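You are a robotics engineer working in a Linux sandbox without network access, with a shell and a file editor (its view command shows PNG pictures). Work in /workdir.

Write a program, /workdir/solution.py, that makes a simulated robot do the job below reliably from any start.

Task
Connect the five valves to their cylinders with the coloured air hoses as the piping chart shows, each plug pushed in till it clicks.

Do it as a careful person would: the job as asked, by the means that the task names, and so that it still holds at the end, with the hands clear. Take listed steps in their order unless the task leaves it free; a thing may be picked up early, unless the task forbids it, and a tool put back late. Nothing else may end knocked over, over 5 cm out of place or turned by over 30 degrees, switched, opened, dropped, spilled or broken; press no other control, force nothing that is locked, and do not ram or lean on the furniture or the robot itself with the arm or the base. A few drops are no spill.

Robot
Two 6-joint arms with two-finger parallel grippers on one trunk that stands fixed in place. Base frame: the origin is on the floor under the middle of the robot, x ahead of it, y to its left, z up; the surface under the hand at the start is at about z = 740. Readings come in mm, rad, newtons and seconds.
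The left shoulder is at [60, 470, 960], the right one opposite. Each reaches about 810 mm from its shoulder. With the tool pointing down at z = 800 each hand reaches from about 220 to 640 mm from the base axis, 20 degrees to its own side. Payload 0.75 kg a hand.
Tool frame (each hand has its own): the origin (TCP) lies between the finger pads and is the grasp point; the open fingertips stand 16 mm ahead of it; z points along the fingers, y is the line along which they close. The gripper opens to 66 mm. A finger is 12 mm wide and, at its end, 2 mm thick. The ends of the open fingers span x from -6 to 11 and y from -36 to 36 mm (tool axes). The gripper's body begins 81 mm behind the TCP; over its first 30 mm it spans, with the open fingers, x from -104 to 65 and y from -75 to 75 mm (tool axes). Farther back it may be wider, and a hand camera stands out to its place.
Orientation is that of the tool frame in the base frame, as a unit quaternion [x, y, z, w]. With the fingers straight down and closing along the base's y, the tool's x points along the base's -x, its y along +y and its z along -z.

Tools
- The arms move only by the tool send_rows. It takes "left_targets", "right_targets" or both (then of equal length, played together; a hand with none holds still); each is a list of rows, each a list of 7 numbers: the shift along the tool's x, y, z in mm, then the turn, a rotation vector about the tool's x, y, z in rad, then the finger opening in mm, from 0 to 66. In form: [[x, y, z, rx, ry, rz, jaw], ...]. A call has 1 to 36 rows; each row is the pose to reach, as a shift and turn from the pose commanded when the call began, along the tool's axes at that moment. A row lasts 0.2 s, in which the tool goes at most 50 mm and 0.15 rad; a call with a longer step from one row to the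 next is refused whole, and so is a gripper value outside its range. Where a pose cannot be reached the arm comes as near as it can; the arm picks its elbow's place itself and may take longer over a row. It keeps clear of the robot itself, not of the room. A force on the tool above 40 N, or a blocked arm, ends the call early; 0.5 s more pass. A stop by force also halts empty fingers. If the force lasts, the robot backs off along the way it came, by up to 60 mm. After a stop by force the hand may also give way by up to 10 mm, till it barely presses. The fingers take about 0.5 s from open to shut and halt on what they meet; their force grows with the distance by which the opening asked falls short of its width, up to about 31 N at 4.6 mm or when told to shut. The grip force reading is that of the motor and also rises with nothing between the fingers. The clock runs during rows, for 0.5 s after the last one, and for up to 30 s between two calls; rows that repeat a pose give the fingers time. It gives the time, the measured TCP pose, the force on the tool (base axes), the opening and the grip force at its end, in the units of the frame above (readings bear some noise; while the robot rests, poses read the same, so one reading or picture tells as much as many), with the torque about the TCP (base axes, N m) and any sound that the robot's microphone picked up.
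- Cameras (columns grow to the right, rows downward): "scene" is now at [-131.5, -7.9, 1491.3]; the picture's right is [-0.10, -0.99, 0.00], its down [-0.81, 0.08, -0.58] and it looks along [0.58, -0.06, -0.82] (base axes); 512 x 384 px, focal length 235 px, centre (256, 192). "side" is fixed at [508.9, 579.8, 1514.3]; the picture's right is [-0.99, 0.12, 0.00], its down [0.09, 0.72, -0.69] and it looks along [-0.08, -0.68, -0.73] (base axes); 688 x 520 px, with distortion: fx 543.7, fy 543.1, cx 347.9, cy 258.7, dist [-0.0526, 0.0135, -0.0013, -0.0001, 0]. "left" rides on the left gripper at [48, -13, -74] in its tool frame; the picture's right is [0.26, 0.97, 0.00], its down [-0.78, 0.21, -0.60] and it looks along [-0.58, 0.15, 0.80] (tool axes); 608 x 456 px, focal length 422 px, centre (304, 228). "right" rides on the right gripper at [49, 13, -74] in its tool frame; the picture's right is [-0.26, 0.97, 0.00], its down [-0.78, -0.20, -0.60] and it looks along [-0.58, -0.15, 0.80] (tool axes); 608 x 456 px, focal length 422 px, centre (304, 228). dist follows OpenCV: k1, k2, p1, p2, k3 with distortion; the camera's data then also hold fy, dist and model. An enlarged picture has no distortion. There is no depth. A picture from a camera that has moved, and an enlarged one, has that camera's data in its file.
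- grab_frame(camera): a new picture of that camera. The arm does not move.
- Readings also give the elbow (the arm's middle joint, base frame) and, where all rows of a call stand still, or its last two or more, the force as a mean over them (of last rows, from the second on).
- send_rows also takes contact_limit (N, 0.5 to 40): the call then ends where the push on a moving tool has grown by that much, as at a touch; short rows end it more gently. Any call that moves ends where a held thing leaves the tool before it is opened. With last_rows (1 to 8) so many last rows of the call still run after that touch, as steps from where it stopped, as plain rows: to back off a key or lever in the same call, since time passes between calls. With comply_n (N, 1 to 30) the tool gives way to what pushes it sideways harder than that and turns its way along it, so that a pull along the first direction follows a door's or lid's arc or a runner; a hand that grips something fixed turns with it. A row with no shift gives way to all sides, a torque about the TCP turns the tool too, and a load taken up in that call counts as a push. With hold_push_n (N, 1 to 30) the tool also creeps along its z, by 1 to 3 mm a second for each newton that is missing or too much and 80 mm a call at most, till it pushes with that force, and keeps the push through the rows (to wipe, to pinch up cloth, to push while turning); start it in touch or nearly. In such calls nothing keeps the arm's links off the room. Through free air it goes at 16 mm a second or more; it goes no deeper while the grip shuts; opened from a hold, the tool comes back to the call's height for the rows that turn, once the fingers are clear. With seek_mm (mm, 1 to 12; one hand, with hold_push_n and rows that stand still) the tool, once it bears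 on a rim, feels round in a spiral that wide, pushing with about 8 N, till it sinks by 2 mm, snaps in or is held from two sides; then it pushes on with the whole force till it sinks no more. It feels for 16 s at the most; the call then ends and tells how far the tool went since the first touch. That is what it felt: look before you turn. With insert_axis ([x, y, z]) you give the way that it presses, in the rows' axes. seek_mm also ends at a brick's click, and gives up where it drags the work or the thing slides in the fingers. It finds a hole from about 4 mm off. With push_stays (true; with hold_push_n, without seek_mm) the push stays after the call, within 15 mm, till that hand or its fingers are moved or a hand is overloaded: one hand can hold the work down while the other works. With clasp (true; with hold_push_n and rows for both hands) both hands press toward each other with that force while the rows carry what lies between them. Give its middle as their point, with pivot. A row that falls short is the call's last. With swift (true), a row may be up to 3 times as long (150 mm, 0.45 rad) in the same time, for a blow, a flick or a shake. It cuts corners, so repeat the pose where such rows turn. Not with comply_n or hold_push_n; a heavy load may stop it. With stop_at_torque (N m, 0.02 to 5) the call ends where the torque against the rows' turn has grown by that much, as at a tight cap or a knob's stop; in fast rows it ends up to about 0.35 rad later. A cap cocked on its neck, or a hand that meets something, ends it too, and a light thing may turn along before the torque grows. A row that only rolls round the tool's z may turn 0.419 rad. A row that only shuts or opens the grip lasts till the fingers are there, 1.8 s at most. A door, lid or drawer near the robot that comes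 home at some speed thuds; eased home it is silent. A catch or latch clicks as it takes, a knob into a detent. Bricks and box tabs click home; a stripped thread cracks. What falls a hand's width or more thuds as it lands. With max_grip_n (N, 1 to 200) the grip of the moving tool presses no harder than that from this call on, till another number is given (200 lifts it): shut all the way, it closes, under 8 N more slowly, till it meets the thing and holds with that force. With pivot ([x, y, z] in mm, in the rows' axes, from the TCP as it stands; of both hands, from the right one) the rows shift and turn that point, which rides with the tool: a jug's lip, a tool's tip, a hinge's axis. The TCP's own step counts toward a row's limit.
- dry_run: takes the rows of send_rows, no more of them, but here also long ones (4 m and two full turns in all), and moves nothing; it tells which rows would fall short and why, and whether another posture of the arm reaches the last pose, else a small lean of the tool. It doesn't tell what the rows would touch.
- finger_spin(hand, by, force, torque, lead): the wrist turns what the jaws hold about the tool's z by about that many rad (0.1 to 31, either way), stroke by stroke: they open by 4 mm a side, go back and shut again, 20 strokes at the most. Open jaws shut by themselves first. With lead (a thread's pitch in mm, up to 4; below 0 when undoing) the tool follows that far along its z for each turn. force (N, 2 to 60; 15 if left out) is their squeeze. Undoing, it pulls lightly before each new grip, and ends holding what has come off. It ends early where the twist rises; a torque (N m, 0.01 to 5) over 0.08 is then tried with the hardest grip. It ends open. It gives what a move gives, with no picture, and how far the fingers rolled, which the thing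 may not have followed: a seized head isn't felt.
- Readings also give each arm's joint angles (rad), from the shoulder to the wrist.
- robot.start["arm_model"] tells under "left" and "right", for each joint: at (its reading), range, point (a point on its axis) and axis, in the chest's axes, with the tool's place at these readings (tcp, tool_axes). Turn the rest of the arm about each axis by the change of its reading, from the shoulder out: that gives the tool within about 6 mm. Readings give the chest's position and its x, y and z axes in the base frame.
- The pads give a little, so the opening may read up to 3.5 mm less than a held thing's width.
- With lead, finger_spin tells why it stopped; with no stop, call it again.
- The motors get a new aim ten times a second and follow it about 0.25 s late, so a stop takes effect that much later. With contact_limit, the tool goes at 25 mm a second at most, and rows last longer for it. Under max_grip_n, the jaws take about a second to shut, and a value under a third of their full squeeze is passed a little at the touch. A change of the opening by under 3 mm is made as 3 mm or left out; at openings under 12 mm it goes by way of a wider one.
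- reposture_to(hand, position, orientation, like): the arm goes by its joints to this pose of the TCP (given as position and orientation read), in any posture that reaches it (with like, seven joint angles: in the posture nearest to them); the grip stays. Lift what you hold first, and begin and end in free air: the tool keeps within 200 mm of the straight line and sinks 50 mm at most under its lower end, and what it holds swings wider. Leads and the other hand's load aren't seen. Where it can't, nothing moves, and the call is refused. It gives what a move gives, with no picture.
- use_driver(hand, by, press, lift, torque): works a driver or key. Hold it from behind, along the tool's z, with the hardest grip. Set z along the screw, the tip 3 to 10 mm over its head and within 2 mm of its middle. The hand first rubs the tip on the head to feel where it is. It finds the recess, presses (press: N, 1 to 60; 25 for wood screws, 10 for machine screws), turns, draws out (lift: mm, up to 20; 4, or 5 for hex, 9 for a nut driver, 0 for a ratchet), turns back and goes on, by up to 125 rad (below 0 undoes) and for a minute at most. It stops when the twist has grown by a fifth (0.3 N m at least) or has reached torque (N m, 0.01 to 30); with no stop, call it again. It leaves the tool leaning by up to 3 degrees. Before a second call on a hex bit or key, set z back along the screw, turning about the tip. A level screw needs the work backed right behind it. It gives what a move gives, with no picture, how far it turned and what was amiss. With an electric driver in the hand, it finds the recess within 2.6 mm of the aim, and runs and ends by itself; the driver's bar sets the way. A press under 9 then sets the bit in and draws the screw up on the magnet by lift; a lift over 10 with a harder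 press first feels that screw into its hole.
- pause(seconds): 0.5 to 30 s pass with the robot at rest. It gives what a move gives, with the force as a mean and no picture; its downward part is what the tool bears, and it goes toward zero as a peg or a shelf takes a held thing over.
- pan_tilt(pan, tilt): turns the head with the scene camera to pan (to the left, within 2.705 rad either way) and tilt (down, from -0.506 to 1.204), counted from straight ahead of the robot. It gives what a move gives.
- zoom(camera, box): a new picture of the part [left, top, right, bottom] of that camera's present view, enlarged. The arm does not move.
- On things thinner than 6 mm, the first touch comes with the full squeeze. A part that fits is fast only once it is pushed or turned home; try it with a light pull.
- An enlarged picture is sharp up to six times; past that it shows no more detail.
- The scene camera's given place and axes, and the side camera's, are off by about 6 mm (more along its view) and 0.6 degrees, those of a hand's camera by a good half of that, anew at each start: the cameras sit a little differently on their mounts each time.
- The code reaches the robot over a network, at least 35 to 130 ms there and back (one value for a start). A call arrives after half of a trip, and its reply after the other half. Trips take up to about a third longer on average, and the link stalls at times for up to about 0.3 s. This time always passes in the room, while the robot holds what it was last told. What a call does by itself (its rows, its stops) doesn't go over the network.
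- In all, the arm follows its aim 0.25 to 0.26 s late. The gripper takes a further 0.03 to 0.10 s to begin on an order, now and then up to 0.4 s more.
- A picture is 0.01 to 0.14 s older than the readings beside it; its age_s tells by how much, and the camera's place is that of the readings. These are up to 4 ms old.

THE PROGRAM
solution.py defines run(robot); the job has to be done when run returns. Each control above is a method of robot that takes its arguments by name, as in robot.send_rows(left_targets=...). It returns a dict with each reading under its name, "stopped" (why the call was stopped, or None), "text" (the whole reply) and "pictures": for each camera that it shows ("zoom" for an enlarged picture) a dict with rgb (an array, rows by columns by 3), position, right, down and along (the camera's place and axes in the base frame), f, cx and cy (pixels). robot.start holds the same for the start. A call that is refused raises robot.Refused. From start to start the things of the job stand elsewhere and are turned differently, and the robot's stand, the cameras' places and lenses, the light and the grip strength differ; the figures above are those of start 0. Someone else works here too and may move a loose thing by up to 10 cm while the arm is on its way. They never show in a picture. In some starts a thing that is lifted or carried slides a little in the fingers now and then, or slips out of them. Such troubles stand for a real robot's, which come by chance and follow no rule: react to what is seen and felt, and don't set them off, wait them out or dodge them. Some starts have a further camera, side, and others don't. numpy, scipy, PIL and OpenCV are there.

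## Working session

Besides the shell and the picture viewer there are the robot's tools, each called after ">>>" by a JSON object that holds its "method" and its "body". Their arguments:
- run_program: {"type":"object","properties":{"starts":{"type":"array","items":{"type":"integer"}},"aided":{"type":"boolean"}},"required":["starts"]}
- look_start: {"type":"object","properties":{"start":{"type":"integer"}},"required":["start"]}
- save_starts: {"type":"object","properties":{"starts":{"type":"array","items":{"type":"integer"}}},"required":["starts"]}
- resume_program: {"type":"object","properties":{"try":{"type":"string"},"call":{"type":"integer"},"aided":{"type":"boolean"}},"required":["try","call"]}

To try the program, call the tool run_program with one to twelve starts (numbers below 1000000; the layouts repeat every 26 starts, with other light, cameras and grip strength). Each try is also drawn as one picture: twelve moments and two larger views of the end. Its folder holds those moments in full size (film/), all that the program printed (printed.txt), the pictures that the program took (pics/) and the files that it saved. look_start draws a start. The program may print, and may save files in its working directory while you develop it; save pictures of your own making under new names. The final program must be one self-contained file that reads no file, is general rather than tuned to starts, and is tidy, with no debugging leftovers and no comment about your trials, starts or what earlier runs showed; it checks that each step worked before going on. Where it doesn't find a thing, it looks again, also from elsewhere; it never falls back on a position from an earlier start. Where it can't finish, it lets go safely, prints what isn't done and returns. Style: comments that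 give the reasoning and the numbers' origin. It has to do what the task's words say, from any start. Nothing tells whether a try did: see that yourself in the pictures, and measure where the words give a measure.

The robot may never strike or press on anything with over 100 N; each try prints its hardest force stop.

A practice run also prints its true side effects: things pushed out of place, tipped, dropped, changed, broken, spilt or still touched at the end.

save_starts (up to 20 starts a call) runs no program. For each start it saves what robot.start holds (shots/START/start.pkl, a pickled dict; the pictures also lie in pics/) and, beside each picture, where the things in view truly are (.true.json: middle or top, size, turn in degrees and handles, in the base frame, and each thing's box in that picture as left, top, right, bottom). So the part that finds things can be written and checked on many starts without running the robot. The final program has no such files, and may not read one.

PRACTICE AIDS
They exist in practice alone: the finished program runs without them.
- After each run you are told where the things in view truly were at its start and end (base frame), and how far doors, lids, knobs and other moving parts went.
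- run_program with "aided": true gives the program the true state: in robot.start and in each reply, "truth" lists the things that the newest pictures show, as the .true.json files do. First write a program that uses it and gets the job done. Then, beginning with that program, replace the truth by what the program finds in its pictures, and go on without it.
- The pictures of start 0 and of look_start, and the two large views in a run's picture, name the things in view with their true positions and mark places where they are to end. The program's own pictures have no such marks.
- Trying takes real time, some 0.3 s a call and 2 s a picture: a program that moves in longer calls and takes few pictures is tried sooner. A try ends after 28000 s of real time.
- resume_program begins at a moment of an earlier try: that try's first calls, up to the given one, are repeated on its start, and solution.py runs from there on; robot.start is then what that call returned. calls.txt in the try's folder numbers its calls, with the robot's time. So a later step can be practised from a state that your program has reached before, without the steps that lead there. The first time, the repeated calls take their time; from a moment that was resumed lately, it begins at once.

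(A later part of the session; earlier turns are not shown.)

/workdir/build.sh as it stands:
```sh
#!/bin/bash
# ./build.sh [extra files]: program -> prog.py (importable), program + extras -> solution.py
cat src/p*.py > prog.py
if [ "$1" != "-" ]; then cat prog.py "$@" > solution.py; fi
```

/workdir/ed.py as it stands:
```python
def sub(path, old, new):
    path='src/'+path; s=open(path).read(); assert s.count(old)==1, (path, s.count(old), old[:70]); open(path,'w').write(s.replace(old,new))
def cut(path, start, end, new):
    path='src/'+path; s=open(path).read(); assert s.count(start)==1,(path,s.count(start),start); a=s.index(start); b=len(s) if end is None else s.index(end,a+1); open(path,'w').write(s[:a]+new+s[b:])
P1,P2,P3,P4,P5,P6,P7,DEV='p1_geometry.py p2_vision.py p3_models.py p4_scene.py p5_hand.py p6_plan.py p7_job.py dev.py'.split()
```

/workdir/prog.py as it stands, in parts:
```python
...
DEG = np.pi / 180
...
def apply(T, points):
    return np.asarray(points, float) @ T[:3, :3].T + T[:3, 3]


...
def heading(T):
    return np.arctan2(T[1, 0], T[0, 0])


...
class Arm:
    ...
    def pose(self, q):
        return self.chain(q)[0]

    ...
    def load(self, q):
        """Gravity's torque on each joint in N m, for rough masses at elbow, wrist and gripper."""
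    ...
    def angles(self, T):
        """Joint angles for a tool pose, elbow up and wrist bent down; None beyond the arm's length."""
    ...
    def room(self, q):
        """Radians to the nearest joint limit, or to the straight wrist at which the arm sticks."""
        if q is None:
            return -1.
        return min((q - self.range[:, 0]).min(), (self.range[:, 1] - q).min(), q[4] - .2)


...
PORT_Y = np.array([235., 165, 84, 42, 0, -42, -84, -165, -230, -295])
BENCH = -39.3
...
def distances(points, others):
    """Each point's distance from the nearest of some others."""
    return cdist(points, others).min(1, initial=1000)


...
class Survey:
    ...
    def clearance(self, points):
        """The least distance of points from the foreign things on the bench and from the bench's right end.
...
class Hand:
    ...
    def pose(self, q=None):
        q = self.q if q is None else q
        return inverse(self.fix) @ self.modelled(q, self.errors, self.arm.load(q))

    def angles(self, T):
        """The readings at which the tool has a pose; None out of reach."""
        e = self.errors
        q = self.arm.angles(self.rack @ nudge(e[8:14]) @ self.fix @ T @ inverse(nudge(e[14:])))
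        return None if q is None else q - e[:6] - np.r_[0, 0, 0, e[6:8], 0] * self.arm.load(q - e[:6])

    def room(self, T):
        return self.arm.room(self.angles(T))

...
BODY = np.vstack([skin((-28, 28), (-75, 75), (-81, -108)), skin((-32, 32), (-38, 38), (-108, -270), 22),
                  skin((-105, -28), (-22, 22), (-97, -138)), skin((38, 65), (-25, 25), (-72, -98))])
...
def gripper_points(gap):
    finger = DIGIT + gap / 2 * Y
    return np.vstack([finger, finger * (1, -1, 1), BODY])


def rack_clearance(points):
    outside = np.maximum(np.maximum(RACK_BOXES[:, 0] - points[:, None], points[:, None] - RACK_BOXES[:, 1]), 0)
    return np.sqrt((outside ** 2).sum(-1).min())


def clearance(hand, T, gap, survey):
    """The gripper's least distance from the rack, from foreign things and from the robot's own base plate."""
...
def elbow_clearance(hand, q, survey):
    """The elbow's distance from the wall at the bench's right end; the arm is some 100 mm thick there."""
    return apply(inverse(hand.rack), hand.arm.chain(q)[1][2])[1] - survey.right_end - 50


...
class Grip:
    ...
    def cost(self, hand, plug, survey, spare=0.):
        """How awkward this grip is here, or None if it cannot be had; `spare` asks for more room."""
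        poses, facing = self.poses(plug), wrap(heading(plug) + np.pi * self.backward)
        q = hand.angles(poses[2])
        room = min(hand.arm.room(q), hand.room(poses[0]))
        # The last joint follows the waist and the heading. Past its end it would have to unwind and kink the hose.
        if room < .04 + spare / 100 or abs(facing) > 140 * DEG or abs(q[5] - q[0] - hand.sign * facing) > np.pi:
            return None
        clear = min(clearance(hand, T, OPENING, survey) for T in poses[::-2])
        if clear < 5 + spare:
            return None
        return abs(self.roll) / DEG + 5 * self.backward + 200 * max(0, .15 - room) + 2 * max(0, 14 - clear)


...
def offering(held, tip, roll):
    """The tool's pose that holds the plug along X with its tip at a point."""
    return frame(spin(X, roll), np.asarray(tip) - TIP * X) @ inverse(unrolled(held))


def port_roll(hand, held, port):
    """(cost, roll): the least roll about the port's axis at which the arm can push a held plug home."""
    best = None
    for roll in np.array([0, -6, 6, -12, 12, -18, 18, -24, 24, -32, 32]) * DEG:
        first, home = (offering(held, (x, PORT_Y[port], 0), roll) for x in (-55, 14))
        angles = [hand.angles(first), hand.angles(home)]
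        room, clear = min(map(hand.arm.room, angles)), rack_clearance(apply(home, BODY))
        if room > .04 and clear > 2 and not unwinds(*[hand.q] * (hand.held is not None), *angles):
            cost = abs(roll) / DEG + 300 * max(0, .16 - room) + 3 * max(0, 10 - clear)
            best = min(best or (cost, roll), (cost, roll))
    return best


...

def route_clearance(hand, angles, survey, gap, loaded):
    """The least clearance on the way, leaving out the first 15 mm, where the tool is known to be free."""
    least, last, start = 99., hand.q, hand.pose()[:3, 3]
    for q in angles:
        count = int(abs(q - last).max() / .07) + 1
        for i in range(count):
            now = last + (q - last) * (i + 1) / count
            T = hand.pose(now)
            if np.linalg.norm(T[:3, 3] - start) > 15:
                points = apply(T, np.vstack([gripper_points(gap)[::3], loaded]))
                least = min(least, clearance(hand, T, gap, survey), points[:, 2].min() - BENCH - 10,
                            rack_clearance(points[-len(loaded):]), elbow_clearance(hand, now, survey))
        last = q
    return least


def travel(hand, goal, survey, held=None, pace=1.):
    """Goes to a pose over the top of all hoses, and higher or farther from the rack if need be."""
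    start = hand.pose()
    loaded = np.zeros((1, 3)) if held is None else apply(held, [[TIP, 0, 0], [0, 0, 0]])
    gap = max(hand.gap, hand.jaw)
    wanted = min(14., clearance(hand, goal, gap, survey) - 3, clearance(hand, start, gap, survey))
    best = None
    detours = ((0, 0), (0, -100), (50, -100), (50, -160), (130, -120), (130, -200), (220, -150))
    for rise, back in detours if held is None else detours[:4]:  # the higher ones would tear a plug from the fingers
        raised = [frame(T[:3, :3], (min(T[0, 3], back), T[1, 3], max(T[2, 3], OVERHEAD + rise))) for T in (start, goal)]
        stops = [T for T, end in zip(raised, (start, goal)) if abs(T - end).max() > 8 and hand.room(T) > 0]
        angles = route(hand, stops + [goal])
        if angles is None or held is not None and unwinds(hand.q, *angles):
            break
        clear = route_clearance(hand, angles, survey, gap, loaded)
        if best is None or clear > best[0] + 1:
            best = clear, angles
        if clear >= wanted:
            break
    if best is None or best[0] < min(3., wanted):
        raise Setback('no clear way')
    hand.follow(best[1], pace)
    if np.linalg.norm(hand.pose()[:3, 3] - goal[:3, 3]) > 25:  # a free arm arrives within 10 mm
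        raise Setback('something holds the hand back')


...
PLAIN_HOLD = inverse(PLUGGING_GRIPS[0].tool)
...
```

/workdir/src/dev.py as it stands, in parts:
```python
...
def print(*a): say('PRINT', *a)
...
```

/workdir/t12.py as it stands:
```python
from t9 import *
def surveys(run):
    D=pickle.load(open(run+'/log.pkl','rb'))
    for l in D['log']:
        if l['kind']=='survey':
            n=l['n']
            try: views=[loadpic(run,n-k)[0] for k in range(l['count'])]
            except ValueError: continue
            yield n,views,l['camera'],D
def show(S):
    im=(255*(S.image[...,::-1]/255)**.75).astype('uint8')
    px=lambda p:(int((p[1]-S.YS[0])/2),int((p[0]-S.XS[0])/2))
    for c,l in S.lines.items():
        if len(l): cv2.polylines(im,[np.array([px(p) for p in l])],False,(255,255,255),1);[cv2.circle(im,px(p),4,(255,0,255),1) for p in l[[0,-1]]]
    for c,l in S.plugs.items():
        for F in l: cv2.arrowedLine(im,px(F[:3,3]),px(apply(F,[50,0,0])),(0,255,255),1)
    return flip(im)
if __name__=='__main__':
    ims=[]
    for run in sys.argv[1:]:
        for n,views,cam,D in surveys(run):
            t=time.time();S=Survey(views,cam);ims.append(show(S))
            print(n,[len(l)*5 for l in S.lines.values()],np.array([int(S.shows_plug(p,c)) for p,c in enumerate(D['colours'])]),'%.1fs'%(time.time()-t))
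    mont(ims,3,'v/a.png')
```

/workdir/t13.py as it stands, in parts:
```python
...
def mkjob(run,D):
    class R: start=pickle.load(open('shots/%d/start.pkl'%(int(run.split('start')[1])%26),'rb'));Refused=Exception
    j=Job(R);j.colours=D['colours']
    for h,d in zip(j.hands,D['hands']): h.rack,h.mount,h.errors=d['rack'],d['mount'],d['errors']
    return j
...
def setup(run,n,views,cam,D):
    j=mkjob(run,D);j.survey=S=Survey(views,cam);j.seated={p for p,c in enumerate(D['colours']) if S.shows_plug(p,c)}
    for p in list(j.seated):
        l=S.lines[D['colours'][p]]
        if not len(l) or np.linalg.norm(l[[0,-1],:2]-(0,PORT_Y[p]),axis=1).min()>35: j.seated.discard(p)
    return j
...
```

```bash
cd /workdir; cat src/p5_hand.py; cat t13.py; cat t30.py
```

```text
# ---------------------------------------------------------------- one arm with its camera

# The joints' springs (N m per rad, shoulder to wrist), from how far they yield to a known push.
STIFFNESS = np.array([69., 240, 240, 23, 100, 9])
# How far the true arm may lie from the motors' reading: joint zeros (degrees), sag of the two weak
# wrist joints (rad per N m), the rack's place as the head camera gave it, and the tool's seat.
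DOUBT = np.r_[np.array([1, .5, .4, 3.5, 2, 2.5]) * DEG, .02, .015,
              8, 6, 3, np.array([.1, .1, .4]) * DEG, 1, 1, 1.5, np.full(3, .35 * DEG)]


class Setback(Exception):
    """A step did not work out; the job goes on from a new look at the bench."""


class Link:
    """The robot's controls. A refusal becomes a Setback, and a click counts whichever call reports it."""

    def __init__(self, robot):
        self.robot, self.start, self.clicks = robot, robot.start, 0

    def __getattr__(self, control):
        def call(**arguments):
            try:
                reply = getattr(self.robot, control)(**arguments)
            except self.robot.Refused as refusal:
                raise Setback(str(refusal))
            self.clicks += any(sound in str(reply.get('heard')) for sound in ('snap', 'click'))
            return reply
        return call


def tool_turn(yaw, lean, roll=0.):
    """The tool pointing down, leant forward, rolled about that forward line and turned to a heading."""
    return spin(Z, yaw) @ spin(X, roll) @ spin(Y, -lean) @ np.diag([-1., 1, -1])


def unwinds(*angles):
    """Whether a joint would have to go the long way round between one set of angles and the next."""
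    return abs(np.diff(angles, axis=0)).max() > np.pi


class Hand:
    """Moves one arm in the rack's frame, allowing for its slack, its sag and its false readings."""

    def __init__(self, robot, side):
        self.robot, self.side = robot, side
        self.sign = 1 if side == 'left' else -1
        self.arm = Arm(robot.start, side)
        self.read(robot.start)
        self.aim, self.jaw = self.q.copy(), 66.
        self.rack = np.eye(4)
        self.mount = None  # tool to camera
        self.held, self.clarity = None, 0  # a held plug's pose in the tool's frame, and how well it showed
        self.errors, self.sightings = np.zeros(len(DOUBT)), []
        self.forget()

    def read(self, reply):
        self.reply = reply
        self.q = np.array(reply[self.side + '_joint angles'], float)[Arm.JOINTS]
        # The angles come rounded to a milliradian, which is 0.7 mm; the tool's place is read finer.
        at = self.arm.pose(self.q)[:3, 3]
        self.q[:3] += np.linalg.solve(self.arm.jacobian(self.q, at)[:3, :3], reply[self.side + '_position'] - at)
        self.gap, self.force = reply[self.side + '_finger_gap'], reply[self.side + '_wrist_force']

    # ---- where the tool truly is

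    def modelled(self, q, errors, load):
        true = q + errors[:6] + np.r_[0, 0, 0, errors[6:8], 0] * load
        return inverse(self.rack @ nudge(errors[8:14])) @ self.arm.pose(true) @ nudge(errors[14:])

    def pose(self, q=None):
        q = self.q if q is None else q
        return inverse(self.fix) @ self.modelled(q, self.errors, self.arm.load(q))

    def angles(self, T):
        """The readings at which the tool has a pose; None out of reach."""
        e = self.errors
        q = self.arm.angles(self.rack @ nudge(e[8:14]) @ self.fix @ T @ inverse(nudge(e[14:])))
        return None if q is None else q - e[:6] - np.r_[0, 0, 0, e[6:8], 0] * self.arm.load(q - e[:6])

    def room(self, T):
        return self.arm.room(self.angles(T))

    def forget(self):
        """Drops the correction that held near the last place sighted."""
        self.fix, self.fix_cov, self.sighted_at = np.eye(4), spread(2.5, .6), None

    # ---- looking

    def look(self):
        return grab(self.robot, self.side)

    def hide_fingers(self, view, sides=(-1, 1), grow=4):
        for side in sides:
            view.hide(apply(self.mount, finger_hull(self.gap, side)), grow)

    def to_camera(self):
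        return self.mount @ inverse(self.pose())

    def find_mount(self, views):
        """Places the camera on the gripper by the open fingers' outline; it is 2 to 4 mm off as given."""
        read = frame(Rotation.from_quat(self.reply[self.side + '_orientation']).as_matrix(),
                     self.reply[self.side + '_position'])
        given, edges = inverse(views[-1].pose) @ read, finger_edges(self.gap)
        matchers, fits = [Matcher(view, 44, 2) for view in views], []
        # At a wrong distance a rib of one finger passes for its outline, so each distance is tried.
        for farther in range(-8, 17, 2):
            scores = sum(matcher.scores(edges, shifted(given, farther * Z)) for matcher in matchers)
            shift = matchers[0].shifts.reshape(-1, 2)[scores.argmax()] * 95 / views[0].f  # the tips are 95 mm away
            fits.append(Fit(views, lambda eye: edges, lambda x: nudge(x) @ given, spread([3, 3, 4], .35),
                            [12, 8, 5, 3, 2], np.r_[shift, farther, 0, 0, 0]))
        fit = max(fits, key=lambda fit: fit.share)
        self.mount = fit.pose
        return fit.share > .75

    def sight_rack(self, view, y, wide=0):
        """Corrects the pose by the rack round the place y; `wide` (pixels) first searches that far."""
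        at, T, here = frame(p=y * Y), self.to_camera(), self.pose()
        if wide:
            matcher, edges = Matcher(view, wide, 2), rack_edges(inverse(T)[:3, 3])
            rolled = [frame(spin(Z, roll)) @ T for roll in np.arange(-8, 9, 1.6) * DEG * wide / 80]
            (_, (du, dv)), T = max(((matcher.best(edges, T), T) for T in rolled), key=lambda match: match[0][0])
            T = nudge([0, 0, 0, -dv / view.f, du / view.f, 0]) @ T
            prior, reaches = spread(12, 3), [14, 10, 7, 5, 3, 2, 2]
        elif self.sighted_at is None:
            prior, reaches = self.fix_cov, [12, 8, 5, 3, 2, 2]
        else:
            # The readings hold to about a fiftieth of the way gone since.
            gone = np.linalg.norm(here[:3, 3] - self.sighted_at)
            prior, reaches = self.fix_cov + spread(.3 + gone / 50, .08 + gone / 300), [6, 4, 2, 2]
        fit = Fit([view], rack_edges, lambda x: T @ at @ nudge(x) @ inverse(at), prior, reaches)
        if fit.share < .6 or fit.count < 25:
            return None
        self.fix = self.modelled(self.q, self.errors, self.arm.load(self.q)) @ inverse(self.mount) @ fit.pose
        self.fix_cov, self.sighted_at = fit.cov, self.pose()[:3, 3]
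        # The arm's model is good to about 0.7 mm and 0.15 degrees at best.
        weight = np.linalg.inv(np.linalg.cholesky(
            np.linalg.inv(fit.info + np.linalg.inv(spread(30, 10))) + spread(.7, .15)))
        return self.q.copy(), self.arm.load(self.q), inverse(at) @ inverse(fit.pose) @ self.mount, at, weight

    def learn(self, sighting):
        """Fits the arm's errors to all the sightings of the rack so far."""
        self.sightings.append(sighting)

        def misses(u):
            return np.concatenate([u] + [weight @ numbers(seen @ inverse(self.modelled(q, u * DOUBT, load)) @ at)
                                         for q, load, seen, at, weight in self.sightings])

        self.errors = DOUBT * least_squares(misses, self.errors / DOUBT, loss='soft_l1', f_scale=2, max_nfev=8).x
        self.forget()

    # ---- moving

    def slack(self, q):
        """The aim's lead over each joint as it moves down and up: sag under load, and friction.

        The friction is taken at four fifths of its size, so that a reversal errs on the short side.
        """
        load = self.arm.load(q)
        sag = -np.array([0, 2.15, 1.8, 10, 5.8, 0]) * load
        friction = np.array([2, 4.8, 2.7, 3.3, 4.3, 3.5]) + np.array([0, 1, 1.5, 6, 0, 0]) * abs(load)
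        return (sag - .8 * friction) / 1000, (sag + .8 * friction) / 1000

    def rest(self):
        """The aim that holds the arm where it is."""
        return self.q + np.mean(self.slack(self.q), 0)

    def send(self, aims):
        """Sends the motors through joint aims; raises Setback if the robot stops short."""
        aims = list(aims) + [aims[-1]]
        for first in range(0, len(aims), 36):
            origin = inverse(self.arm.pose(self.aim))
            rows = [[*map(float, numbers(origin @ self.arm.pose(aim))), float(self.jaw)] for aim in aims[first:first + 36]]
            self.read(self.robot.send_rows(**{self.side + '_targets': rows}))
            self.aim = aims[first:first + 36][-1]
            if self.reply['stopped']:
                self.aim = self.rest()
                raise Setback(self.reply['stopped'])

    def follow(self, route, pace=1.):
        """Moves freely through joint angles, leading each joint by its slack in the way that it turns."""
        aims, q, lead = [], self.q, self.aim - self.q
        for goal in route:
            low, high = self.slack(goal)
            still = np.array([.3, .3, .3, 1.5, 1, 3]) / 1000  # turns that shift the tool by 0.2 mm or less
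            lead = np.where(goal - q > still, high, np.where(goal - q < -still, low, np.clip(lead, low, high)))
            last = aims[-1] if aims else self.aim
            step = numbers(inverse(self.arm.pose(last)) @ self.arm.pose(goal + lead))
            count = int(max(np.linalg.norm(step[:3]) / 40, np.linalg.norm(step[3:]) / .12,
                            abs(goal + lead - last).max() / .15) / pace) + 1
            aims += [last + (goal + lead - last) * (i + 1) / count for i in range(count)]
            q = goal
        self.send(aims)
        self.aim = self.q + np.clip(self.aim - self.q, *self.slack(self.q))

    def step_to(self, T, pace=.5):
        """A short move through free air."""
        q = self.angles(T)
        if self.arm.room(q) < -.02 or unwinds(self.q, q):
            raise Setback('out of reach')
        self.follow([q], pace)

    def glide(self, shift):
        """Shifts the aim without turning it.

        Small turns reach the motors in jumps of some 10 mrad, which throw the tool about by 2 mm;
        plain shifts that keep their direction are followed to 0.3 mm.
        """
        aim = self.arm.angles(shifted(self.arm.pose(self.aim), self.rack[:3, :3] @ shift))
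        if self.arm.room(aim) < -.1:
            raise Setback('out of reach')
        self.send([aim])
        # The stiff joints would lag this far only under some 40 N. So the robot has cut the move short unasked.
        if abs(self.aim - self.rest())[STIFFNESS > 80].max() > .05:
            self.aim = self.rest()
            raise Setback('the arm falls short')

    def dip(self, point, wary):
        """One step of sinking. Friction alone reads up to 6 N, and in touch the arm gives a millimetre for 4.5 N."""
        shift, load = point - self.pose()[:3, 3], self.force[2]
        if wary or load > 6.5:
            shift = np.r_[shift[:2] * (load < 12), max(shift[2], (load - 12) / 4.5)]
        self.glide(shift)

    def sink(self, point, heights):
        """Glides down to heights over a point; what it meets on the way, it bears on with about 12 N."""
        for height in heights:
            self.dip(point + height * Z, height < 2)
        for _ in range(6):  # where the shoulder has to reverse, its slack swallows up to 15 mm
            if self.force[2] < 9.5 and self.pose()[2, 3] - point[2] > height + 2.5:
                self.dip(point + height * Z, True)
        if self.force[2] > 6.5:  # fingertips that are pressed on the bench would jam as they close
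            self.glide(self.force[2] / 4.5 * Z)

    def press(self, T, lead, force, at):
        """Aims at a pose, plus the slack `lead`, plus what the joints' springs need for a force at a point."""
        q = self.angles(T)
        if q is None:
            raise Setback('out of reach')
        J = self.arm.jacobian(q, apply(self.arm.pose(q) @ inverse(T), at))
        yields = J[:3].T @ self.rack[:3, :3] / 1000 / STIFFNESS[:, None]  # rad per N along the rack's axes
        # The robot counts as blocked once its weak waist lags by 0.13 rad. A side force, which the bore
        # bears, keeps the waist under that.
        waist = yields[0] @ force
        force = force - (waist - np.clip(waist, -.11, .11)) / yields[0, 1] * Y
        aim = q + lead + yields @ force
        count = int(abs(aim - self.aim).max() / .04) + 2
        self.send([self.aim + (aim - self.aim) * (i + 1) / count for i in range(count)])

    def relax(self):
        """Takes off whatever force the aim holds."""
        self.send([self.aim + (self.rest() - self.aim) * share for share in (.34, .67, 1)])

    def set_jaw(self, opening):
        self.jaw = opening
        self.send([self.aim] * 2)

    def reposture(self, T):
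        """Lets the robot find its own way to a pose of the base frame."""
        self.read(self.robot.reposture_to(hand=self.side, position=[float(v) for v in T[:3, 3]],
                                          orientation=Rotation.from_matrix(T[:3, :3]).as_quat().tolist()))
        self.aim = self.arm.angles(T)
from t12 import *
import sys,prog
def mkjob(run,D):
    class R: start=pickle.load(open('shots/%d/start.pkl'%(int(run.split('start')[1])%26),'rb'));Refused=Exception
    j=Job(R);j.colours=D['colours']
    for h,d in zip(j.hands,D['hands']): h.rack,h.mount,h.errors=d['rack'],d['mount'],d['errors']
    return j
def desc(s):
    d=lambda T:'%s %.0f'%(np.round(T[:2,3]),heading(T)/DEG)
    return s and '%s %s %s cost %.0f %s lean %.0f roll %.0f %s %s %s'%(s.colour,PORTS[s.port],s.hand.side,s.cost,d(s.handle),s.grip.lean/DEG,s.grip.roll/DEG,'back'*s.grip.backward,'BARE'*bool(s.bare),('' if s.far is None else 'far %s'%s.far[:2]) if s.place is None else '-> '+d(s.place)+' SWING'*bool(s.via))+(' PIN %s %s bare %s c%.0f'%(s.pin.colour,d(s.pin.handle),s.pin.bare,s.pin.cost) if s.pin else '')
def setup(run,n,views,cam,D):
    j=mkjob(run,D);j.survey=S=Survey(views,cam);j.seated={p for p,c in enumerate(D['colours']) if S.shows_plug(p,c)}
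    for p in list(j.seated):
        l=S.lines[D['colours'][p]]
        if not len(l) or np.linalg.norm(l[[0,-1],:2]-(0,PORT_Y[p]),axis=1).min()>35: j.seated.discard(p)
    return j
if __name__=='__main__':
    run=sys.argv[1];want=list(map(int,sys.argv[2:]))
    for n,views,cam,D in surveys(run):
        if want and n not in want: continue
        j=setup(run,n,views,cam,D)
        if want:
            old=j.step_for
            def spy(goal,ends,extra=0):
                s=old(goal,ends,extra);print('     ',goal.colour,PORTS[goal.port],[(round(w[0]),w[1].side[0]) for w in goal.ways],'|',desc(s));return s
            j.step_for=spy
        t=time.time();s=j.next_step();print(n,desc(s),'%.1fs'%(time.time()-t))
from t13 import *
np.set_printoptions(precision=1,suppress=True,linewidth=200)
for arg in sys.argv[1:]:
    run,a,b=arg.split(':');D=pickle.load(open('runs/'+run+'/log.pkl','rb'));print(run)
    for l in D['log']:
        if l['kind']=='move' and int(a)<=l['n']<=int(b):
            T=l['pose'];print(l['n'],l['side'][0],T[:3,3]+[0,0,39.3],'q',' '.join('%.3f'%v for v in l['q']),'aim-q',(1000*(l['aim']-l['q'])).round(0) if 'aim' in l else '','gap',l['gap'],'F',l['F'])
```

```bash
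cd /workdir; ./build.sh -; python3 t30.py 034_start109:829:832 034_start109:853:856 034_start109:944:946; cat > t50.py <<'E'
from t13 import *
np.set_printoptions(precision=2,suppress=True,linewidth=200)
run='runs/034_start109';D=pickle.load(open(run+'/log.pkl','rb'));j=mkjob(run,D);h=j.hands[1]
print(h.arm.range.T)
for held in (PLAIN_HOLD,):
  for roll in (0,-6,6,-12,12,-18,18,-24,24,-32,32):
    A=[h.angles(offering(held,(x,PORT_Y[6],0),roll*DEG)) for x in (-55,14)]
    print(roll,[None if a is None else round(h.arm.room(a),3) for a in A],A[1],rack_clearance(apply(offering(held,(14,PORT_Y[6],0),roll*DEG),BODY)))
E
python3 t50.py; grep -h "out of reach with" runs/03[0-4]*/dev.txt runs/028*/dev.txt | wc -l; grep -l "out of reach with" runs/03[0-4]*/dev.txt runs/028*/dev.txt
```

```text
034_start109
829 r [ -76.2 -379.3   17. ] q -0.192 0.500 2.326 2.250 0.483 -2.752 aim-q [-3. -8. -2. -7.  1.  2.] gap 27.3 F [-5.3, -0.1, 6.5]
830 r [ -75.8 -378.7   17.2] q -0.192 0.501 2.324 2.244 0.487 -2.754 aim-q [-3. -9. -1. -1. -3.  4.] gap 13.5 F [-2.4, 1.6, 3.0]
831 r [ -75.3 -378.3   60.9] q -0.194 0.346 2.337 1.972 0.426 -2.454 aim-q [  0. -28.   5.   4.  -7.  -1.] gap 13.5 F [6.3, -1.0, -5.7]
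034_start109
853 r [-209.6 -153.2   18. ] q 0.403 0.467 2.433 2.033 0.590 -2.806 aim-q [  6. -13.  -3.   0.   0.   3.] gap 27.6 F [-1.3, -3.9, 3.2]
854 r [-209.6 -151.4   18.5] q 0.410 0.467 2.434 2.047 0.590 -2.815 aim-q [ -1. -13.  -3. -14.   0.  12.] gap 13.2 F [0.3, -0.7, 1.1]
855 r [-209.1 -151.    62.3] q 0.414 0.290 2.448 1.805 0.536 -2.531 aim-q [ -5. -22.   3.  -4.   6.   9.] gap 13.2 F [5.0, 2.4, -6.3]
034_start109
944 r [-278.9   42.2   17.5] q 0.873 0.658 1.912 1.422 0.621 -2.236 aim-q [ -2.  -3.  10.  14.  -1. -19.] gap 14.1 F [0.8, -2.5, 9.5]
945 r [-277.    42.5   59.4] q 0.873 0.547 1.916 1.265 0.648 -2.046 aim-q [ -1. -36.  11.  17.   8. -15.] gap 14.1 F [4.1, 6.3, -6.8]
[[-3.05 -1.82  0.03 -3.05 -1.83 -3.05]
 [ 3.05  1.22  3.11  3.05  2.2   3.05]]
0 [np.float64(0.336), np.float64(0.305)] [ 0.72  0.68  1.67 -1.08  0.5   1.69] 39.87320974375222
-6 [np.float64(0.437), np.float64(0.414)] [ 0.75  0.71  1.62 -1.02  0.61  1.59] 54.183393442053436
6 [np.float64(0.243), np.float64(0.196)] [ 0.69  0.66  1.73 -1.18  0.4   1.84] 24.801782567353012
-12 [np.float64(0.541), np.float64(0.474)] [ 0.78  0.75  1.55 -0.99  0.72  1.5 ] 54.42623650137125
12 [np.float64(0.166), np.float64(0.095)] [ 0.67  0.64  1.78 -1.37  0.29  2.08] 11.237291518879765
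-18 [np.float64(0.539), np.float64(0.434)] [ 0.8   0.79  1.49 -0.97  0.83  1.42] 54.362785466142675
18 [np.float64(0.123), np.float64(0.015)] [ 0.63  0.63  1.82 -1.74  0.22  2.49] 5.971895175065785
-24 [np.float64(0.496), np.float64(0.39)] [ 0.82  0.83  1.42 -0.97  0.94  1.35] 54.330027277960426
24 [np.float64(0.055), np.float64(-0.082)] [ 0.6   0.63  1.87 -2.35  0.19 -3.14] 5.629206912783747
-32 [np.float64(0.433), np.float64(0.325)] [ 0.85  0.9   1.33 -0.98  1.07  1.26] 49.514934103251896
32 [np.float64(0.215), np.float64(0.043)] [ 0.56  0.63  1.91 -3.01  0.27 -2.43] 5.629206912783747
9
runs/030_start30/dev.txt
runs/034_start109/dev.txt
runs/034_start111/dev.txt
runs/034_start122/dev.txt
```

```bash
cd /workdir; cat sum.sh; ./sum.sh runs/028* runs/030* runs/032* runs/033* runs/034* > v/all.txt; python3 - <<'E'
import re,collections
C=collections.defaultdict(lambda:[0,0]);why=collections.Counter()
for l in open('/workdir/v/all.txt'):
    m=re.search(r'cr (\d\.\d+)',l)
    if not m: continue
    cr=float(m.group(1));b=0 if cr<.05 else 1 if cr<.4 else 2 if cr<.7 else 3 if cr<.95 else 4
    kind='BARE' if 'BARE' in l else 'plug'
    fail='!' in l
    C[kind,b][fail]+=1
    if fail: why[(kind,b,re.search(r'!([a-z ]+)',l).group(1)[:30])]+=1
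for k in sorted(C): print(k,C[k])
for k in sorted(why): print(k,why[k])
E
for r in runs/028* runs/030* runs/032* runs/033* runs/034*; do s=${r##*start}; echo "$((s%26)) $(grep -c TAKE $r/dev.txt) $r"; done | sort -n | awk '{a[$1]=a[$1]" "$2} END{for(k in a) print k":"a[k]}' | sort -n
```

```text
#!/bin/bash
# one line per step
python3 - "$@" <<'PY'
import sys,re
for run in sys.argv[1:]:
    print('==',run);cur=''
    for l in open(run+'/dev.txt'):
        m=re.match(r'\[(\d+) \d+s\] +(.*)',l)
        if not m: continue
        n,t=m.groups();t=re.sub(r'(-?\d+)\.\d*',r'\1',t) if 'crowd' not in t else t;t=re.sub(r' +',' ',t).replace('[ ','[').replace(' ]',']')
        if t.startswith('TAKE'):
            if cur: print(cur)
            t=re.sub(r'(-?\d+)\.\d*([ \]])',r'\1\2',t.split('crowd')[0])+'cr'+t.split('crowd')[1]
            cur=n+' '+re.sub(r' pitch \S+| -3[01]\]',lambda m:']' if ']' in m.group() else '',t[5:]).replace('VALVE ','').replace('LANE ','L').replace('lean ','l').replace('roll ','r').replace('yaw ','').replace('left','L').replace('right','R').replace('cost ','c')
        elif t.startswith('PIN'): cur+='\n  '+t[:70]
        elif t.startswith('LAY'): cur+=' '+re.sub(r' pitch \S+| -3\d\]',lambda m:']' if ']' in m.group() else '',t).replace('yaw ','')
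        elif t.startswith('PLUG'): cur+=' PLUG'+(' far'+t.split('far')[1].replace(' -31','') if 'None' not in t else '')
        elif t.startswith('push'): cur+=' +' if 'True' in t else ' x'
        elif t.startswith('PRINT'): cur+=' !'+t.split(': ',1)[-1][:45]
        elif t.startswith('STOPPED'): cur+=' STOP'
        elif t.startswith('SEATED'): cur+=' OK'
        elif 'heard' in t and 'snap' not in t: cur+=' <'+t[:30]+'>'
    print(cur)
PY
('BARE', 0) [45, 6]
('BARE', 2) [0, 1]
('BARE', 3) [1, 0]
('BARE', 4) [0, 1]
('plug', 0) [617, 79]
('plug', 1) [12, 2]
('plug', 2) [7, 5]
('plug', 3) [6, 4]
('plug', 4) [22, 20]
('BARE', 0, 'something is in the way of a f') 2
('BARE', 0, 'the fingers shut to ') 4
('BARE', 2, 'the fingers shut to ') 1
('BARE', 4, 'something is in the way of a f') 1
('plug', 0, 'it is not where it was') 8
('plug', 0, 'it lies awkwardly') 7
('plug', 0, 'no clear way ') 3
('plug', 0, 'something holds the hand back ') 2
('plug', 0, 'something is in the way of a f') 10
('plug', 0, 'staged') 23
('plug', 0, 'stopped in row ') 9
('plug', 0, 'the arm falls short') 5
('plug', 0, 'the plug does not show in the ') 1
('plug', 0, 'the plug sits badly in the fin') 2
('plug', 0, 'the port is out of reach with ') 9
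('plug', 1, 'something is in the way of a f') 1
('plug', 1, 'staged') 1
('plug', 2, 'something is in the way of a f') 5
('plug', 3, 'something is in the way of a f') 4
('plug', 4, 'it is not where it was') 8
('plug', 4, 'something is in the way of a f') 9
('plug', 4, 'stopped in row ') 1
('plug', 4, 'the fingers shut to ') 2
0: 14 15
1: 11 13
2: 11
3: 13 14 15
4: 12 14
5: 14 17 19 21 26
6: 12 14 15 16
7: 12 15 16 16
8: 12 13 15
9: 11 14 15 16 26 9
10: 12
11: 13 15
12: 22
13: 13
14: 12 13
15: 13
16: 12 14
17: 12
18: 13 17
19: 13 13
20: 11 19
21: 13
22: 17 21
23: 16 17
24: 15
25: 16
```

```bash
cd /workdir; cp -r src old/src_034; grep -n "unwinds" src/*.py; cat ed.py; python3 - <<'E'
from ed import *
sub(P5,'''def unwinds(*angles):
    """Whether a joint would have to go the long way round between one set of angles and the next."""
    return abs(np.diff(angles, axis=0)).max() > np.pi
''','''def twist(q):
    """How far the wrist turns the tool about its own axis. With a straight wrist the forearm's roll counts in full."""
    return q[5] + np.cos(q[4]) * q[3]


def unwinds(*angles):
    """Whether the tool would have to turn the long way round between one set of angles and the next."""
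    return abs(np.diff([twist(q) for q in angles])).max() > np.pi
''')
sub(P5,"if self.arm.room(q) < -.02 or unwinds(self.q, q):","if self.arm.room(q) < -.02 or abs(q - self.q).max() > np.pi:")
sub(P6,"""        # The last joint follows the waist and the heading. Past its end it would have to unwind and kink the hose.
        if room < .04 + spare / 100 or abs(facing) > 140 * DEG or abs(q[5] - q[0] - hand.sign * facing) > np.pi:
""","""        # The twist follows the waist and the heading. Past its end the wrist would have to unwind and kink the hose.
        if room < .04 + spare / 100 or abs(facing) > 140 * DEG or abs(twist(q) - q[0] - hand.sign * facing) > np.pi:
""")
sub(P6,"""        angles = [hand.angles(first), hand.angles(home)]
        room, clear = min(map(hand.arm.room, angles)), rack_clearance(apply(home, BODY))
        if room > .04 and clear > 2 and not unwinds(*[hand.q] * (hand.held is not None), *angles):
""","""        start, end = hand.angles(first), hand.angles(home)
        room, clear = min(map(hand.arm.room, (start, end))), rack_clearance(apply(home, BODY))
        if room > .04 and clear > 2 and abs(end - start).max() < np.pi and (hand.held is None or not unwinds(hand.q, start)):
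""")
E
./build.sh -; cat > t51.py <<'E'
from t13 import *
np.set_printoptions(precision=2,suppress=True,linewidth=200)
run='runs/034_start109';D=pickle.load(open(run+'/log.pkl','rb'))
for n,views,cam,D in surveys(run):
    if n==818: j=setup(run,n,views,cam,D);break
h=j.hands[1]
for N in (831,855,945):
    l=[l for l in D['log'] if l['kind']=='move' and l['n']==N][0];h.q=l['q'];h.aim=l['aim'];h.held=PLAIN_HOLD;h.gap=h.jaw=13
    print(N,port_roll(h,h.held,6))
    def follow(angles,pace):
        last=h.q
        for q in angles:
            for s in np.linspace(0,1,5)[1:]:
                qq=last+(q-last)*s;P=h.pose(qq)@h.held
                if s==1 or abs(q-last).max()>.7: print('   ',qq,P[:3,3].round(),'%.0f %.0f'%(heading(P)/DEG,np.arcsin(P[2,0])/DEG))
            last=q
        h.q=last
    h.follow=follow
    try: travel(h,offering(h.held,(-62,PORT_Y[6],2),port_roll(h,h.held,6)[1]),j.survey,h.held)
    except Setback as e: print(e)
E
python3 t51.py
```

```text
src/p5_hand.py:39:def unwinds(*angles):
src/p5_hand.py:201:        if self.arm.room(q) < -.02 or unwinds(self.q, q):
src/p6_plan.py:133:        if room > .04 and clear > 2 and not unwinds(*[hand.q] * (hand.held is not None), *angles):
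src/p6_plan.py:182:        if angles is None or held is not None and unwinds(hand.q, *angles):
def sub(path, old, new):
    path='src/'+path; s=open(path).read(); assert s.count(old)==1, (path, s.count(old), old[:70]); open(path,'w').write(s.replace(old,new))
def cut(path, start, end, new):
    path='src/'+path; s=open(path).read(); assert s.count(start)==1,(path,s.count(start),start); a=s.index(start); b=len(s) if end is None else s.index(end,a+1); open(path,'w').write(s[:a]+new+s[b:])
P1,P2,P3,P4,P5,P6,P7,DEV='p1_geometry.py p2_vision.py p3_models.py p4_scene.py p5_hand.py p6_plan.py p7_job.py dev.py'.split()
831 (np.float64(0.0), np.float64(0.0))
    [-0.19  0.21  2.33  1.66  0.4  -2.11] [ -65. -373.   51.] 27 1
    [ 0.02  0.24  2.29  0.9   0.39 -1.12] [-107. -309.   20.] 28 -16
    [ 0.24  0.26  2.24  0.15  0.38 -0.12] [-122. -285.    6.] 18 -26
    [ 0.46  0.29  2.2  -0.61  0.37  0.87] [-100. -247.   18.] 7 -17
    [ 0.67  0.31  2.16 -1.36  0.37  1.87] [ -79. -156.   51.] 7 0
    [ 0.85  0.44  1.91 -1.05  0.59  1.77] [-84. -84.  51.] -0 -0
    [ 0.85  0.56  1.92 -1.23  0.54  1.99] [-84. -84.   2.] -0 0
855 (np.float64(0.0), np.float64(0.0))
    [ 0.41  0.15  2.44  1.55  0.53 -2.24] [-207. -140.   51.] 76 1
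    [ 0.55  0.16  2.42  2.    0.29 -2.29] [-175. -125.   51.] 57 0
    [ 0.61  0.2   2.35  1.14  0.29 -1.25] [-206. -120.   27.] 54 -12
    [ 0.67  0.24  2.28  0.29  0.3  -0.22] [-199. -138.   11.] 42 -21
    [ 0.73  0.27  2.22 -0.56  0.3   0.81] [-157. -139.   20.] 27 -16
    [ 0.79  0.31  2.15 -1.42  0.31  1.85] [-113.  -97.   51.] 19 0
    [ 0.85  0.44  1.91 -1.05  0.59  1.77] [-84. -84.  51.] -0 -0
    [ 0.85  0.56  1.92 -1.23  0.54  1.99] [-84. -84.   2.] -0 0
945 (np.float64(0.0), np.float64(0.0))
    [ 0.87  0.45  1.91  1.14  0.69 -1.89] [-281.   53.   51.] 111 0
    [ 0.85  0.38  2.04  1.32  0.49 -1.84] [-248.   33.   51.] 93 0
    [ 0.85  0.38  2.04  0.68  0.46 -0.95] [-239.  -17.   19.] 77 -16
    [ 0.86  0.38  2.04  0.04  0.43 -0.06] [-202.  -57.    9.] 53 -23
    [ 0.86  0.37  2.04 -0.6   0.4   0.83] [-154.  -73.   23.] 32 -14
    [ 0.87  0.37  2.04 -1.24  0.37  1.73] [-115.  -59.   51.] 19 0
    [ 0.85  0.44  1.91 -1.05  0.59  1.77] [-84. -84.  51.] -0 -0
    [ 0.85  0.56  1.92 -1.23  0.54  1.99] [-84. -84.   2.] -0 0
```

```bash
cd /workdir; python3 - <<'E'
from ed import *
cut(P6,'def route_clearance(','def travel(','''def route_clearance(hand, angles, survey, gap, loaded):
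    """The least clearance on the way, leaving out the first 15 mm, where the tool is known to be free.

    Away from its ends only a quarter of the height over the bench counts, since hoses arch up from it.
    """
    least, last, ends = 99., hand.q, np.array([hand.pose(q)[:3, 3] for q in (hand.q, angles[-1])])
    for q in angles:
        count = int(abs(q - last).max() / .07) + 1
        for i in range(count):
            now = last + (q - last) * (i + 1) / count
            T = hand.pose(now)
            if np.linalg.norm(T[:3, 3] - ends[0]) > 15:
                points = apply(T, np.vstack([gripper_points(gap)[::3], loaded]))
                height, away = points[:, 2].min() - BENCH, distances(T[None, :2, 3], ends[:, :2])[0] > 50
                least = min(least, clearance(hand, T, gap, survey), height / 4 if away else height - 10,
                            rack_clearance(points[-len(loaded):]), elbow_clearance(hand, now, survey))
        last = q
    return least


''')
E
./build.sh -; python3 t51.py
```

```text
831 (np.float64(0.0), np.float64(0.0))
    [-0.2   0.17  2.37  1.65  0.4  -2.11] [ -78. -373.   57.] 27 1
    [-0.21 -0.    2.38  1.29  0.44 -1.72] [ -90. -373.  101.] 27 1
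    [ 0.02  0.04  2.32  0.71  0.43 -0.92] [-111. -318.   75.] 25 -13
    [ 0.24  0.08  2.27  0.14  0.43 -0.11] [-116. -283.   64.] 18 -19
    [ 0.46  0.12  2.21 -0.44  0.43  0.7 ] [-102. -237.   73.] 9 -14
    [ 0.69  0.16  2.15 -1.01  0.43  1.5 ] [ -89. -156.  101.] 7 0
    [ 0.86  0.33  1.89 -0.89  0.67  1.57] [-89. -84. 101.] -0 -0
    [ 0.86  0.44  1.92 -1.05  0.59  1.77] [-87. -84.  52.] -0 -0
    [ 0.85  0.56  1.92 -1.23  0.54  1.99] [-84. -84.   2.] -0 0
855 (np.float64(0.0), np.float64(0.0))
    [ 0.41  0.15  2.44  1.55  0.53 -2.24] [-207. -140.   51.] 76 1
    [ 0.55  0.16  2.42  2.    0.29 -2.29] [-175. -125.   51.] 57 0
    [ 0.61  0.2   2.35  1.14  0.29 -1.25] [-206. -120.   27.] 54 -12
    [ 0.67  0.24  2.28  0.29  0.3  -0.22] [-199. -138.   11.] 42 -21
    [ 0.73  0.27  2.22 -0.56  0.3   0.81] [-157. -139.   20.] 27 -16
    [ 0.79  0.31  2.15 -1.42  0.31  1.85] [-113.  -97.   51.] 19 0
    [ 0.85  0.44  1.91 -1.05  0.59  1.77] [-84. -84.  51.] -0 -0
    [ 0.85  0.56  1.92 -1.23  0.54  1.99] [-84. -84.   2.] -0 0
945 (np.float64(0.0), np.float64(0.0))
    [ 0.87  0.43  1.91  1.13  0.7  -1.87] [-281.   53.   56.] 111 0
    [ 0.87  0.34  1.88  1.01  0.77 -1.71] [-281.   53.  101.] 111 0
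    [ 0.85  0.26  2.01  1.08  0.55 -1.56] [-248.   33.  101.] 93 0
    [ 0.84  0.21  2.09  1.06  0.33 -1.31] [-215.   11.  101.] 74 0
    [ 0.85  0.22  2.07  0.56  0.36 -0.64] [-210.  -12.   83.] 63 -8
    [0.86 0.23 2.05 0.07 0.38 0.04] [-189.  -36.   74.] 48 -13
    [ 0.87  0.24  2.04 -0.43  0.41  0.71] [-156.  -55.   80.] 32 -10
    [ 0.88  0.25  2.02 -0.92  0.44  1.39] [-119.  -59.  101.] 19 0
    [ 0.86  0.33  1.89 -0.89  0.67  1.57] [-89. -84. 101.] -0 -0
    [ 0.86  0.44  1.92 -1.05  0.59  1.77] [-87. -84.  52.] -0 -0
    [ 0.85  0.56  1.92 -1.23  0.54  1.99] [-84. -84.   2.] -0 0
```

```bash
cd /workdir; for r in runs/028* runs/030* runs/032* runs/034*; do n=$(grep -c TAKE $r/dev.txt); [ $n -ge 17 ] && [ $r != runs/034_start109 ] && ./sum.sh $r | grep -v '^$' | grep -v "c-\?[0-9]* PLUG\( far \[[-0-9 ]*\]\)\?\( x\)\? + OK$" | cut -c1-170; done
```

```text
== runs/028_start20
262 L red A [-158 272] 100 l20 r0 cr 0.00 c267 LAY [-193 312] 100 
428 R yellow C [-163 -184] -75 l40 r0 cr 1.00 c-70 STOP !stopped in row 1 (right hand): the force on t STOP
444 R yellow C [-166 -182] -74 l20 r0 cr 1.00 c-35 LAY [-115 -22] -74 
572 R black LIFT [-174 -374] -77 l40 r0 cr 0.00 c-176 PLUG !no clear way LAY [-172 -376] -77 
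594 R black LIFT [-175 -375] -77 l20 r0 cr 0.00 c-124 LAY [-115 -335] -77 
614 R black LIFT [-115 -340] -55 l40 r0 cr 0.00 c-176 PLUG STOP !stopped in row 23 (right hand): the force on  LAY [-113 -340] -55 
639 R black LIFT [-113 -343] -33 l40 r0 cr 0.00 c-63 LAY [-167 -263] -33 
659 R black LIFT [-260 -328] -72 l40 r-12 cr 0.00 c-64 PLUG !no clear way LAY [-258 -331] -73 
683 R black LIFT [-261 -328] -70 l20 r0 back cr 0.00 c32 LAY [-167 -288] -70 
== runs/028_start22
31 L red A [-130 100] 93 l0 r0 cr 0.00 c216 LAY [-141 260] 93 
98 L red L1 [-147 387] 65 l40 r0 cr 1.00 c-62 LAY [-115 347] 65 
119 L red L1 [-191 393] 79 l40 r0 cr 1.00 c-77 LAY [-141 353] 79 
449 R yellow C [-174 -170] -73 l20 r0 cr 1.00 c-74 !the fingers shut to 16 mm LAY [-173 -168] -76  <heard: thud>
471 R yellow C [-182 -97] -93 l0 r0 BARE cr 0.00 c-71 LAY [-193 22] -93 
550 R blue B [-226 -187] -81 l40 r0 cr 0.11 c269 !something is in the way of a finger
570 R blue B [-226 -187] -81 l20 r0 cr 0.10 c183 LAY [-193 -267] -81 
== runs/030_start38
31 R green E [-53 -109] -92 l40 r24 cr 0.00 c-125 !something is in the way of a finger
52 R green E [-49 -109] -93 l0 r-18 back cr 0.00 c-215 LAY [-193 -109] -93 
122 R green L4 [-159 -417] -71 l40 r0 cr 0.00 c-194 PLUG x x x + OK
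329 R yellow L2 [-115 -329] -94 l40 r0 cr 0.00 c220 PLUG far [-150 -175] x x x + OK
434 R yellow C [-192 -92] -80 l0 r0 BARE cr 0.00 c-82 LAY [-219 -12] -80 
455 R yellow C [-231 -103] -79 l40 r0 back cr 0.86 c-82 !something is in the way of a finger
517 L red A [-181 216] 97 l20 r0 cr 0.00 c241 LAY [-193 256] 97 
631 R blue B [-240 -187] -81 l40 r-24 cr 0.00 c281 PLUG far [-150 -298] STOP x + OK
726 R blue L3 [-235 -285] -95 l40 r0 cr 0.00 c-189 !the arm falls short
739 R blue L3 [-235 -285] -95 l40 r0 cr 0.00 c-136 !the arm falls short
752 R blue L3 [-235 -285] -95 l40 r0 cr 0.00 c-109 !the arm falls short
767 R blue L3 [-235 -285] -95 l40 r0 cr 0.00 c21 !the arm falls short
780 R blue L3 [-235 -285] -95 l40 r0 cr 0.00 c75 !the arm falls short
793 R blue L3 [-230 -246] -97 l15 r0 BARE cr 0.00 c133 LAY [-193 -126] -97 
814 R blue L3 [-236 -19] -163 l0 r0 back BARE cr 0.00 c189 LAY [-172 -80] -102 SWING
== runs/030_start48
99 R black LIFT [-205 -61] -169 l0 r0 back BARE cr 0.00 c10 LAY [-145 -137] -102 SWING
123 R black LIFT [-207 -111] -150 l0 r0 back BARE cr 0.00 c2 !something is in the way of a finger
146 R black LIFT [-196 -86] -160 l0 r0 back BARE cr 0.00 c12 !the fingers shut to 0 mm
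170 R green E [-41 -112] -87 l0 r-36 back cr 0.00 c88 LAY [-167 -152] -87 
303 R black LIFT [-233 -94] -170 l0 r0 back BARE cr 1.00 c192 !something is in the way of a finger STOP
322 L red A [-130 98] 95 l0 r0 cr 0.00 c215 LAY [-141 258] 95 
455 R yellow L2 [-107 -316] -88 l40 r0 cr 0.00 c216 PLUG far [-125 -180] x x x + OK
655 R blue L3 [-267 -260] -94 l0 r-18 cr 0.00 c-120 LAY [-193 -260] -94 
717 R black LIFT [-233 -91] -165 l0 r0 back BARE cr 0.00 c175 !the fingers shut to 1 mm
734 R black LIFT [-232 -90] -166 l0 r0 back BARE cr 0.00 c304 !the fingers shut to 1 mm
751 R black LIFT [-205 -79] -165 l0 r0 back BARE cr 0.00 c368 LAY [-147 -139] -102 SWING
775 R black LIFT [-235 -130] -164 l0 r0 back BARE cr 0.00 c240 LAY [-175 -170] -102 SWING
799 R black LIFT [-158 -350] -76 l40 r0 cr 0.00 c106 PLUG x x + OK
== runs/030_start49
31 L yellow C [-14 149] 42 l40 r-12 cr 0.00 c79 !it lies awkwardly
42 R yellow C [-82 -15] 86 l15 r0 BARE cr 0.00 c99 LAY [-219 144] 86 
63 L yellow C [-132 215] 21 l0 r0 BARE cr 0.00 c229 LAY [-219 255] 21 
231 L red L1 [-161 394] 66 l40 r18 cr 1.00 c-63 LAY [-141 354] 66 
253 L red L1 [-173 384] 72 l40 r0 cr 1.00 c-70 !something is in the way of a finger
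272 L red L1 [-197 163] 138 l0 r0 back BARE cr 0.00 c4 LAY [-153 187] 102 SWING
296 L red L1 [-194 332] 90 l0 r0 BARE cr 0.00 c-29 LAY [-141 252] 90 
317 L red L1 [-209 408] 90 l40 r0 cr 0.00 c-100 PLUG x x + OK
== runs/032_start57
31 L red A [-113 119] 91 l0 r0 cr 0.17 c230 LAY [-115 279] 91 
57 R black D [-256 -320] -90 l40 r0 cr 0.00 c198 PLUG far [-150 -382] <heard: thud> x + OK
170 L red A [-112 281] 95 l40 r-12 cr 0.00 c38 PLUG far [-130 354] STOP x + OK
309 R blue B [-138 -100] 80 l20 r0 cr 1.00 c277 !something is in the way of a finger
330 R blue B [-133 -102] 76 l40 r0 cr 1.00 c170 !something is in the way of a finger
352 R blue B [-176 -460] -82 l15 r0 BARE cr 0.00 c161 LAY [-167 -380] -82 
467 R green E [-130 -228] -76 l40 r0 cr 1.00 c262 !it is not where it was
478 R green E [-130 -228] -76 l20 r0 cr 1.00 c145 !it is not where it was
489 R green E [-129 -228] -75 l40 r0 cr 1.00 c225 !it is not where it was
500 R green E [-130 -228] -76 l40 r-12 cr 1.00 c284 !it is not where it was
511 R yellow C [-78 157] 84 l40 r0 cr 0.00 c282 LAY [-141 157] 34 
== runs/034_start122
31 L red A [-140 133] 95 l0 r0 cr 0.00 c177 LAY [-141 293] 95 
242 R black D [-225 74] 123 l40 r0 cr 0.00 c179 PLUG far [-150 -382] !the port is out of reach with this grip LAY [-225 77] 120 
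267 R black D [-223 77] 121 l20 r0 cr 0.00 c139 LAY [-193 -82] -89  !no clear way LAY [-224 79] 119 
290 R black D [-223 78] 123 l40 r-12 cr 0.00 c154 PLUG far [-150 -382] !the port is out of reach with this grip LAY [-223 82] 120 
321 R black D [-14 -307] -48 l40 r12 cr 0.00 c13 !it lies awkwardly
424 R black D [-222 80] 123 l40 r12 cr 0.00 c333 PLUG far [-150 -382] !the port is out of reach with this grip LAY [-221 82] 120 
  PIN left black [-194 32 -31] yaw 113 pitch 0 lean 15 roll 0 BARE cost 
560 R black D [-22 -322] -58 l0 r36 cr 0.00 c252 LAY [-115 -362] -58 
```

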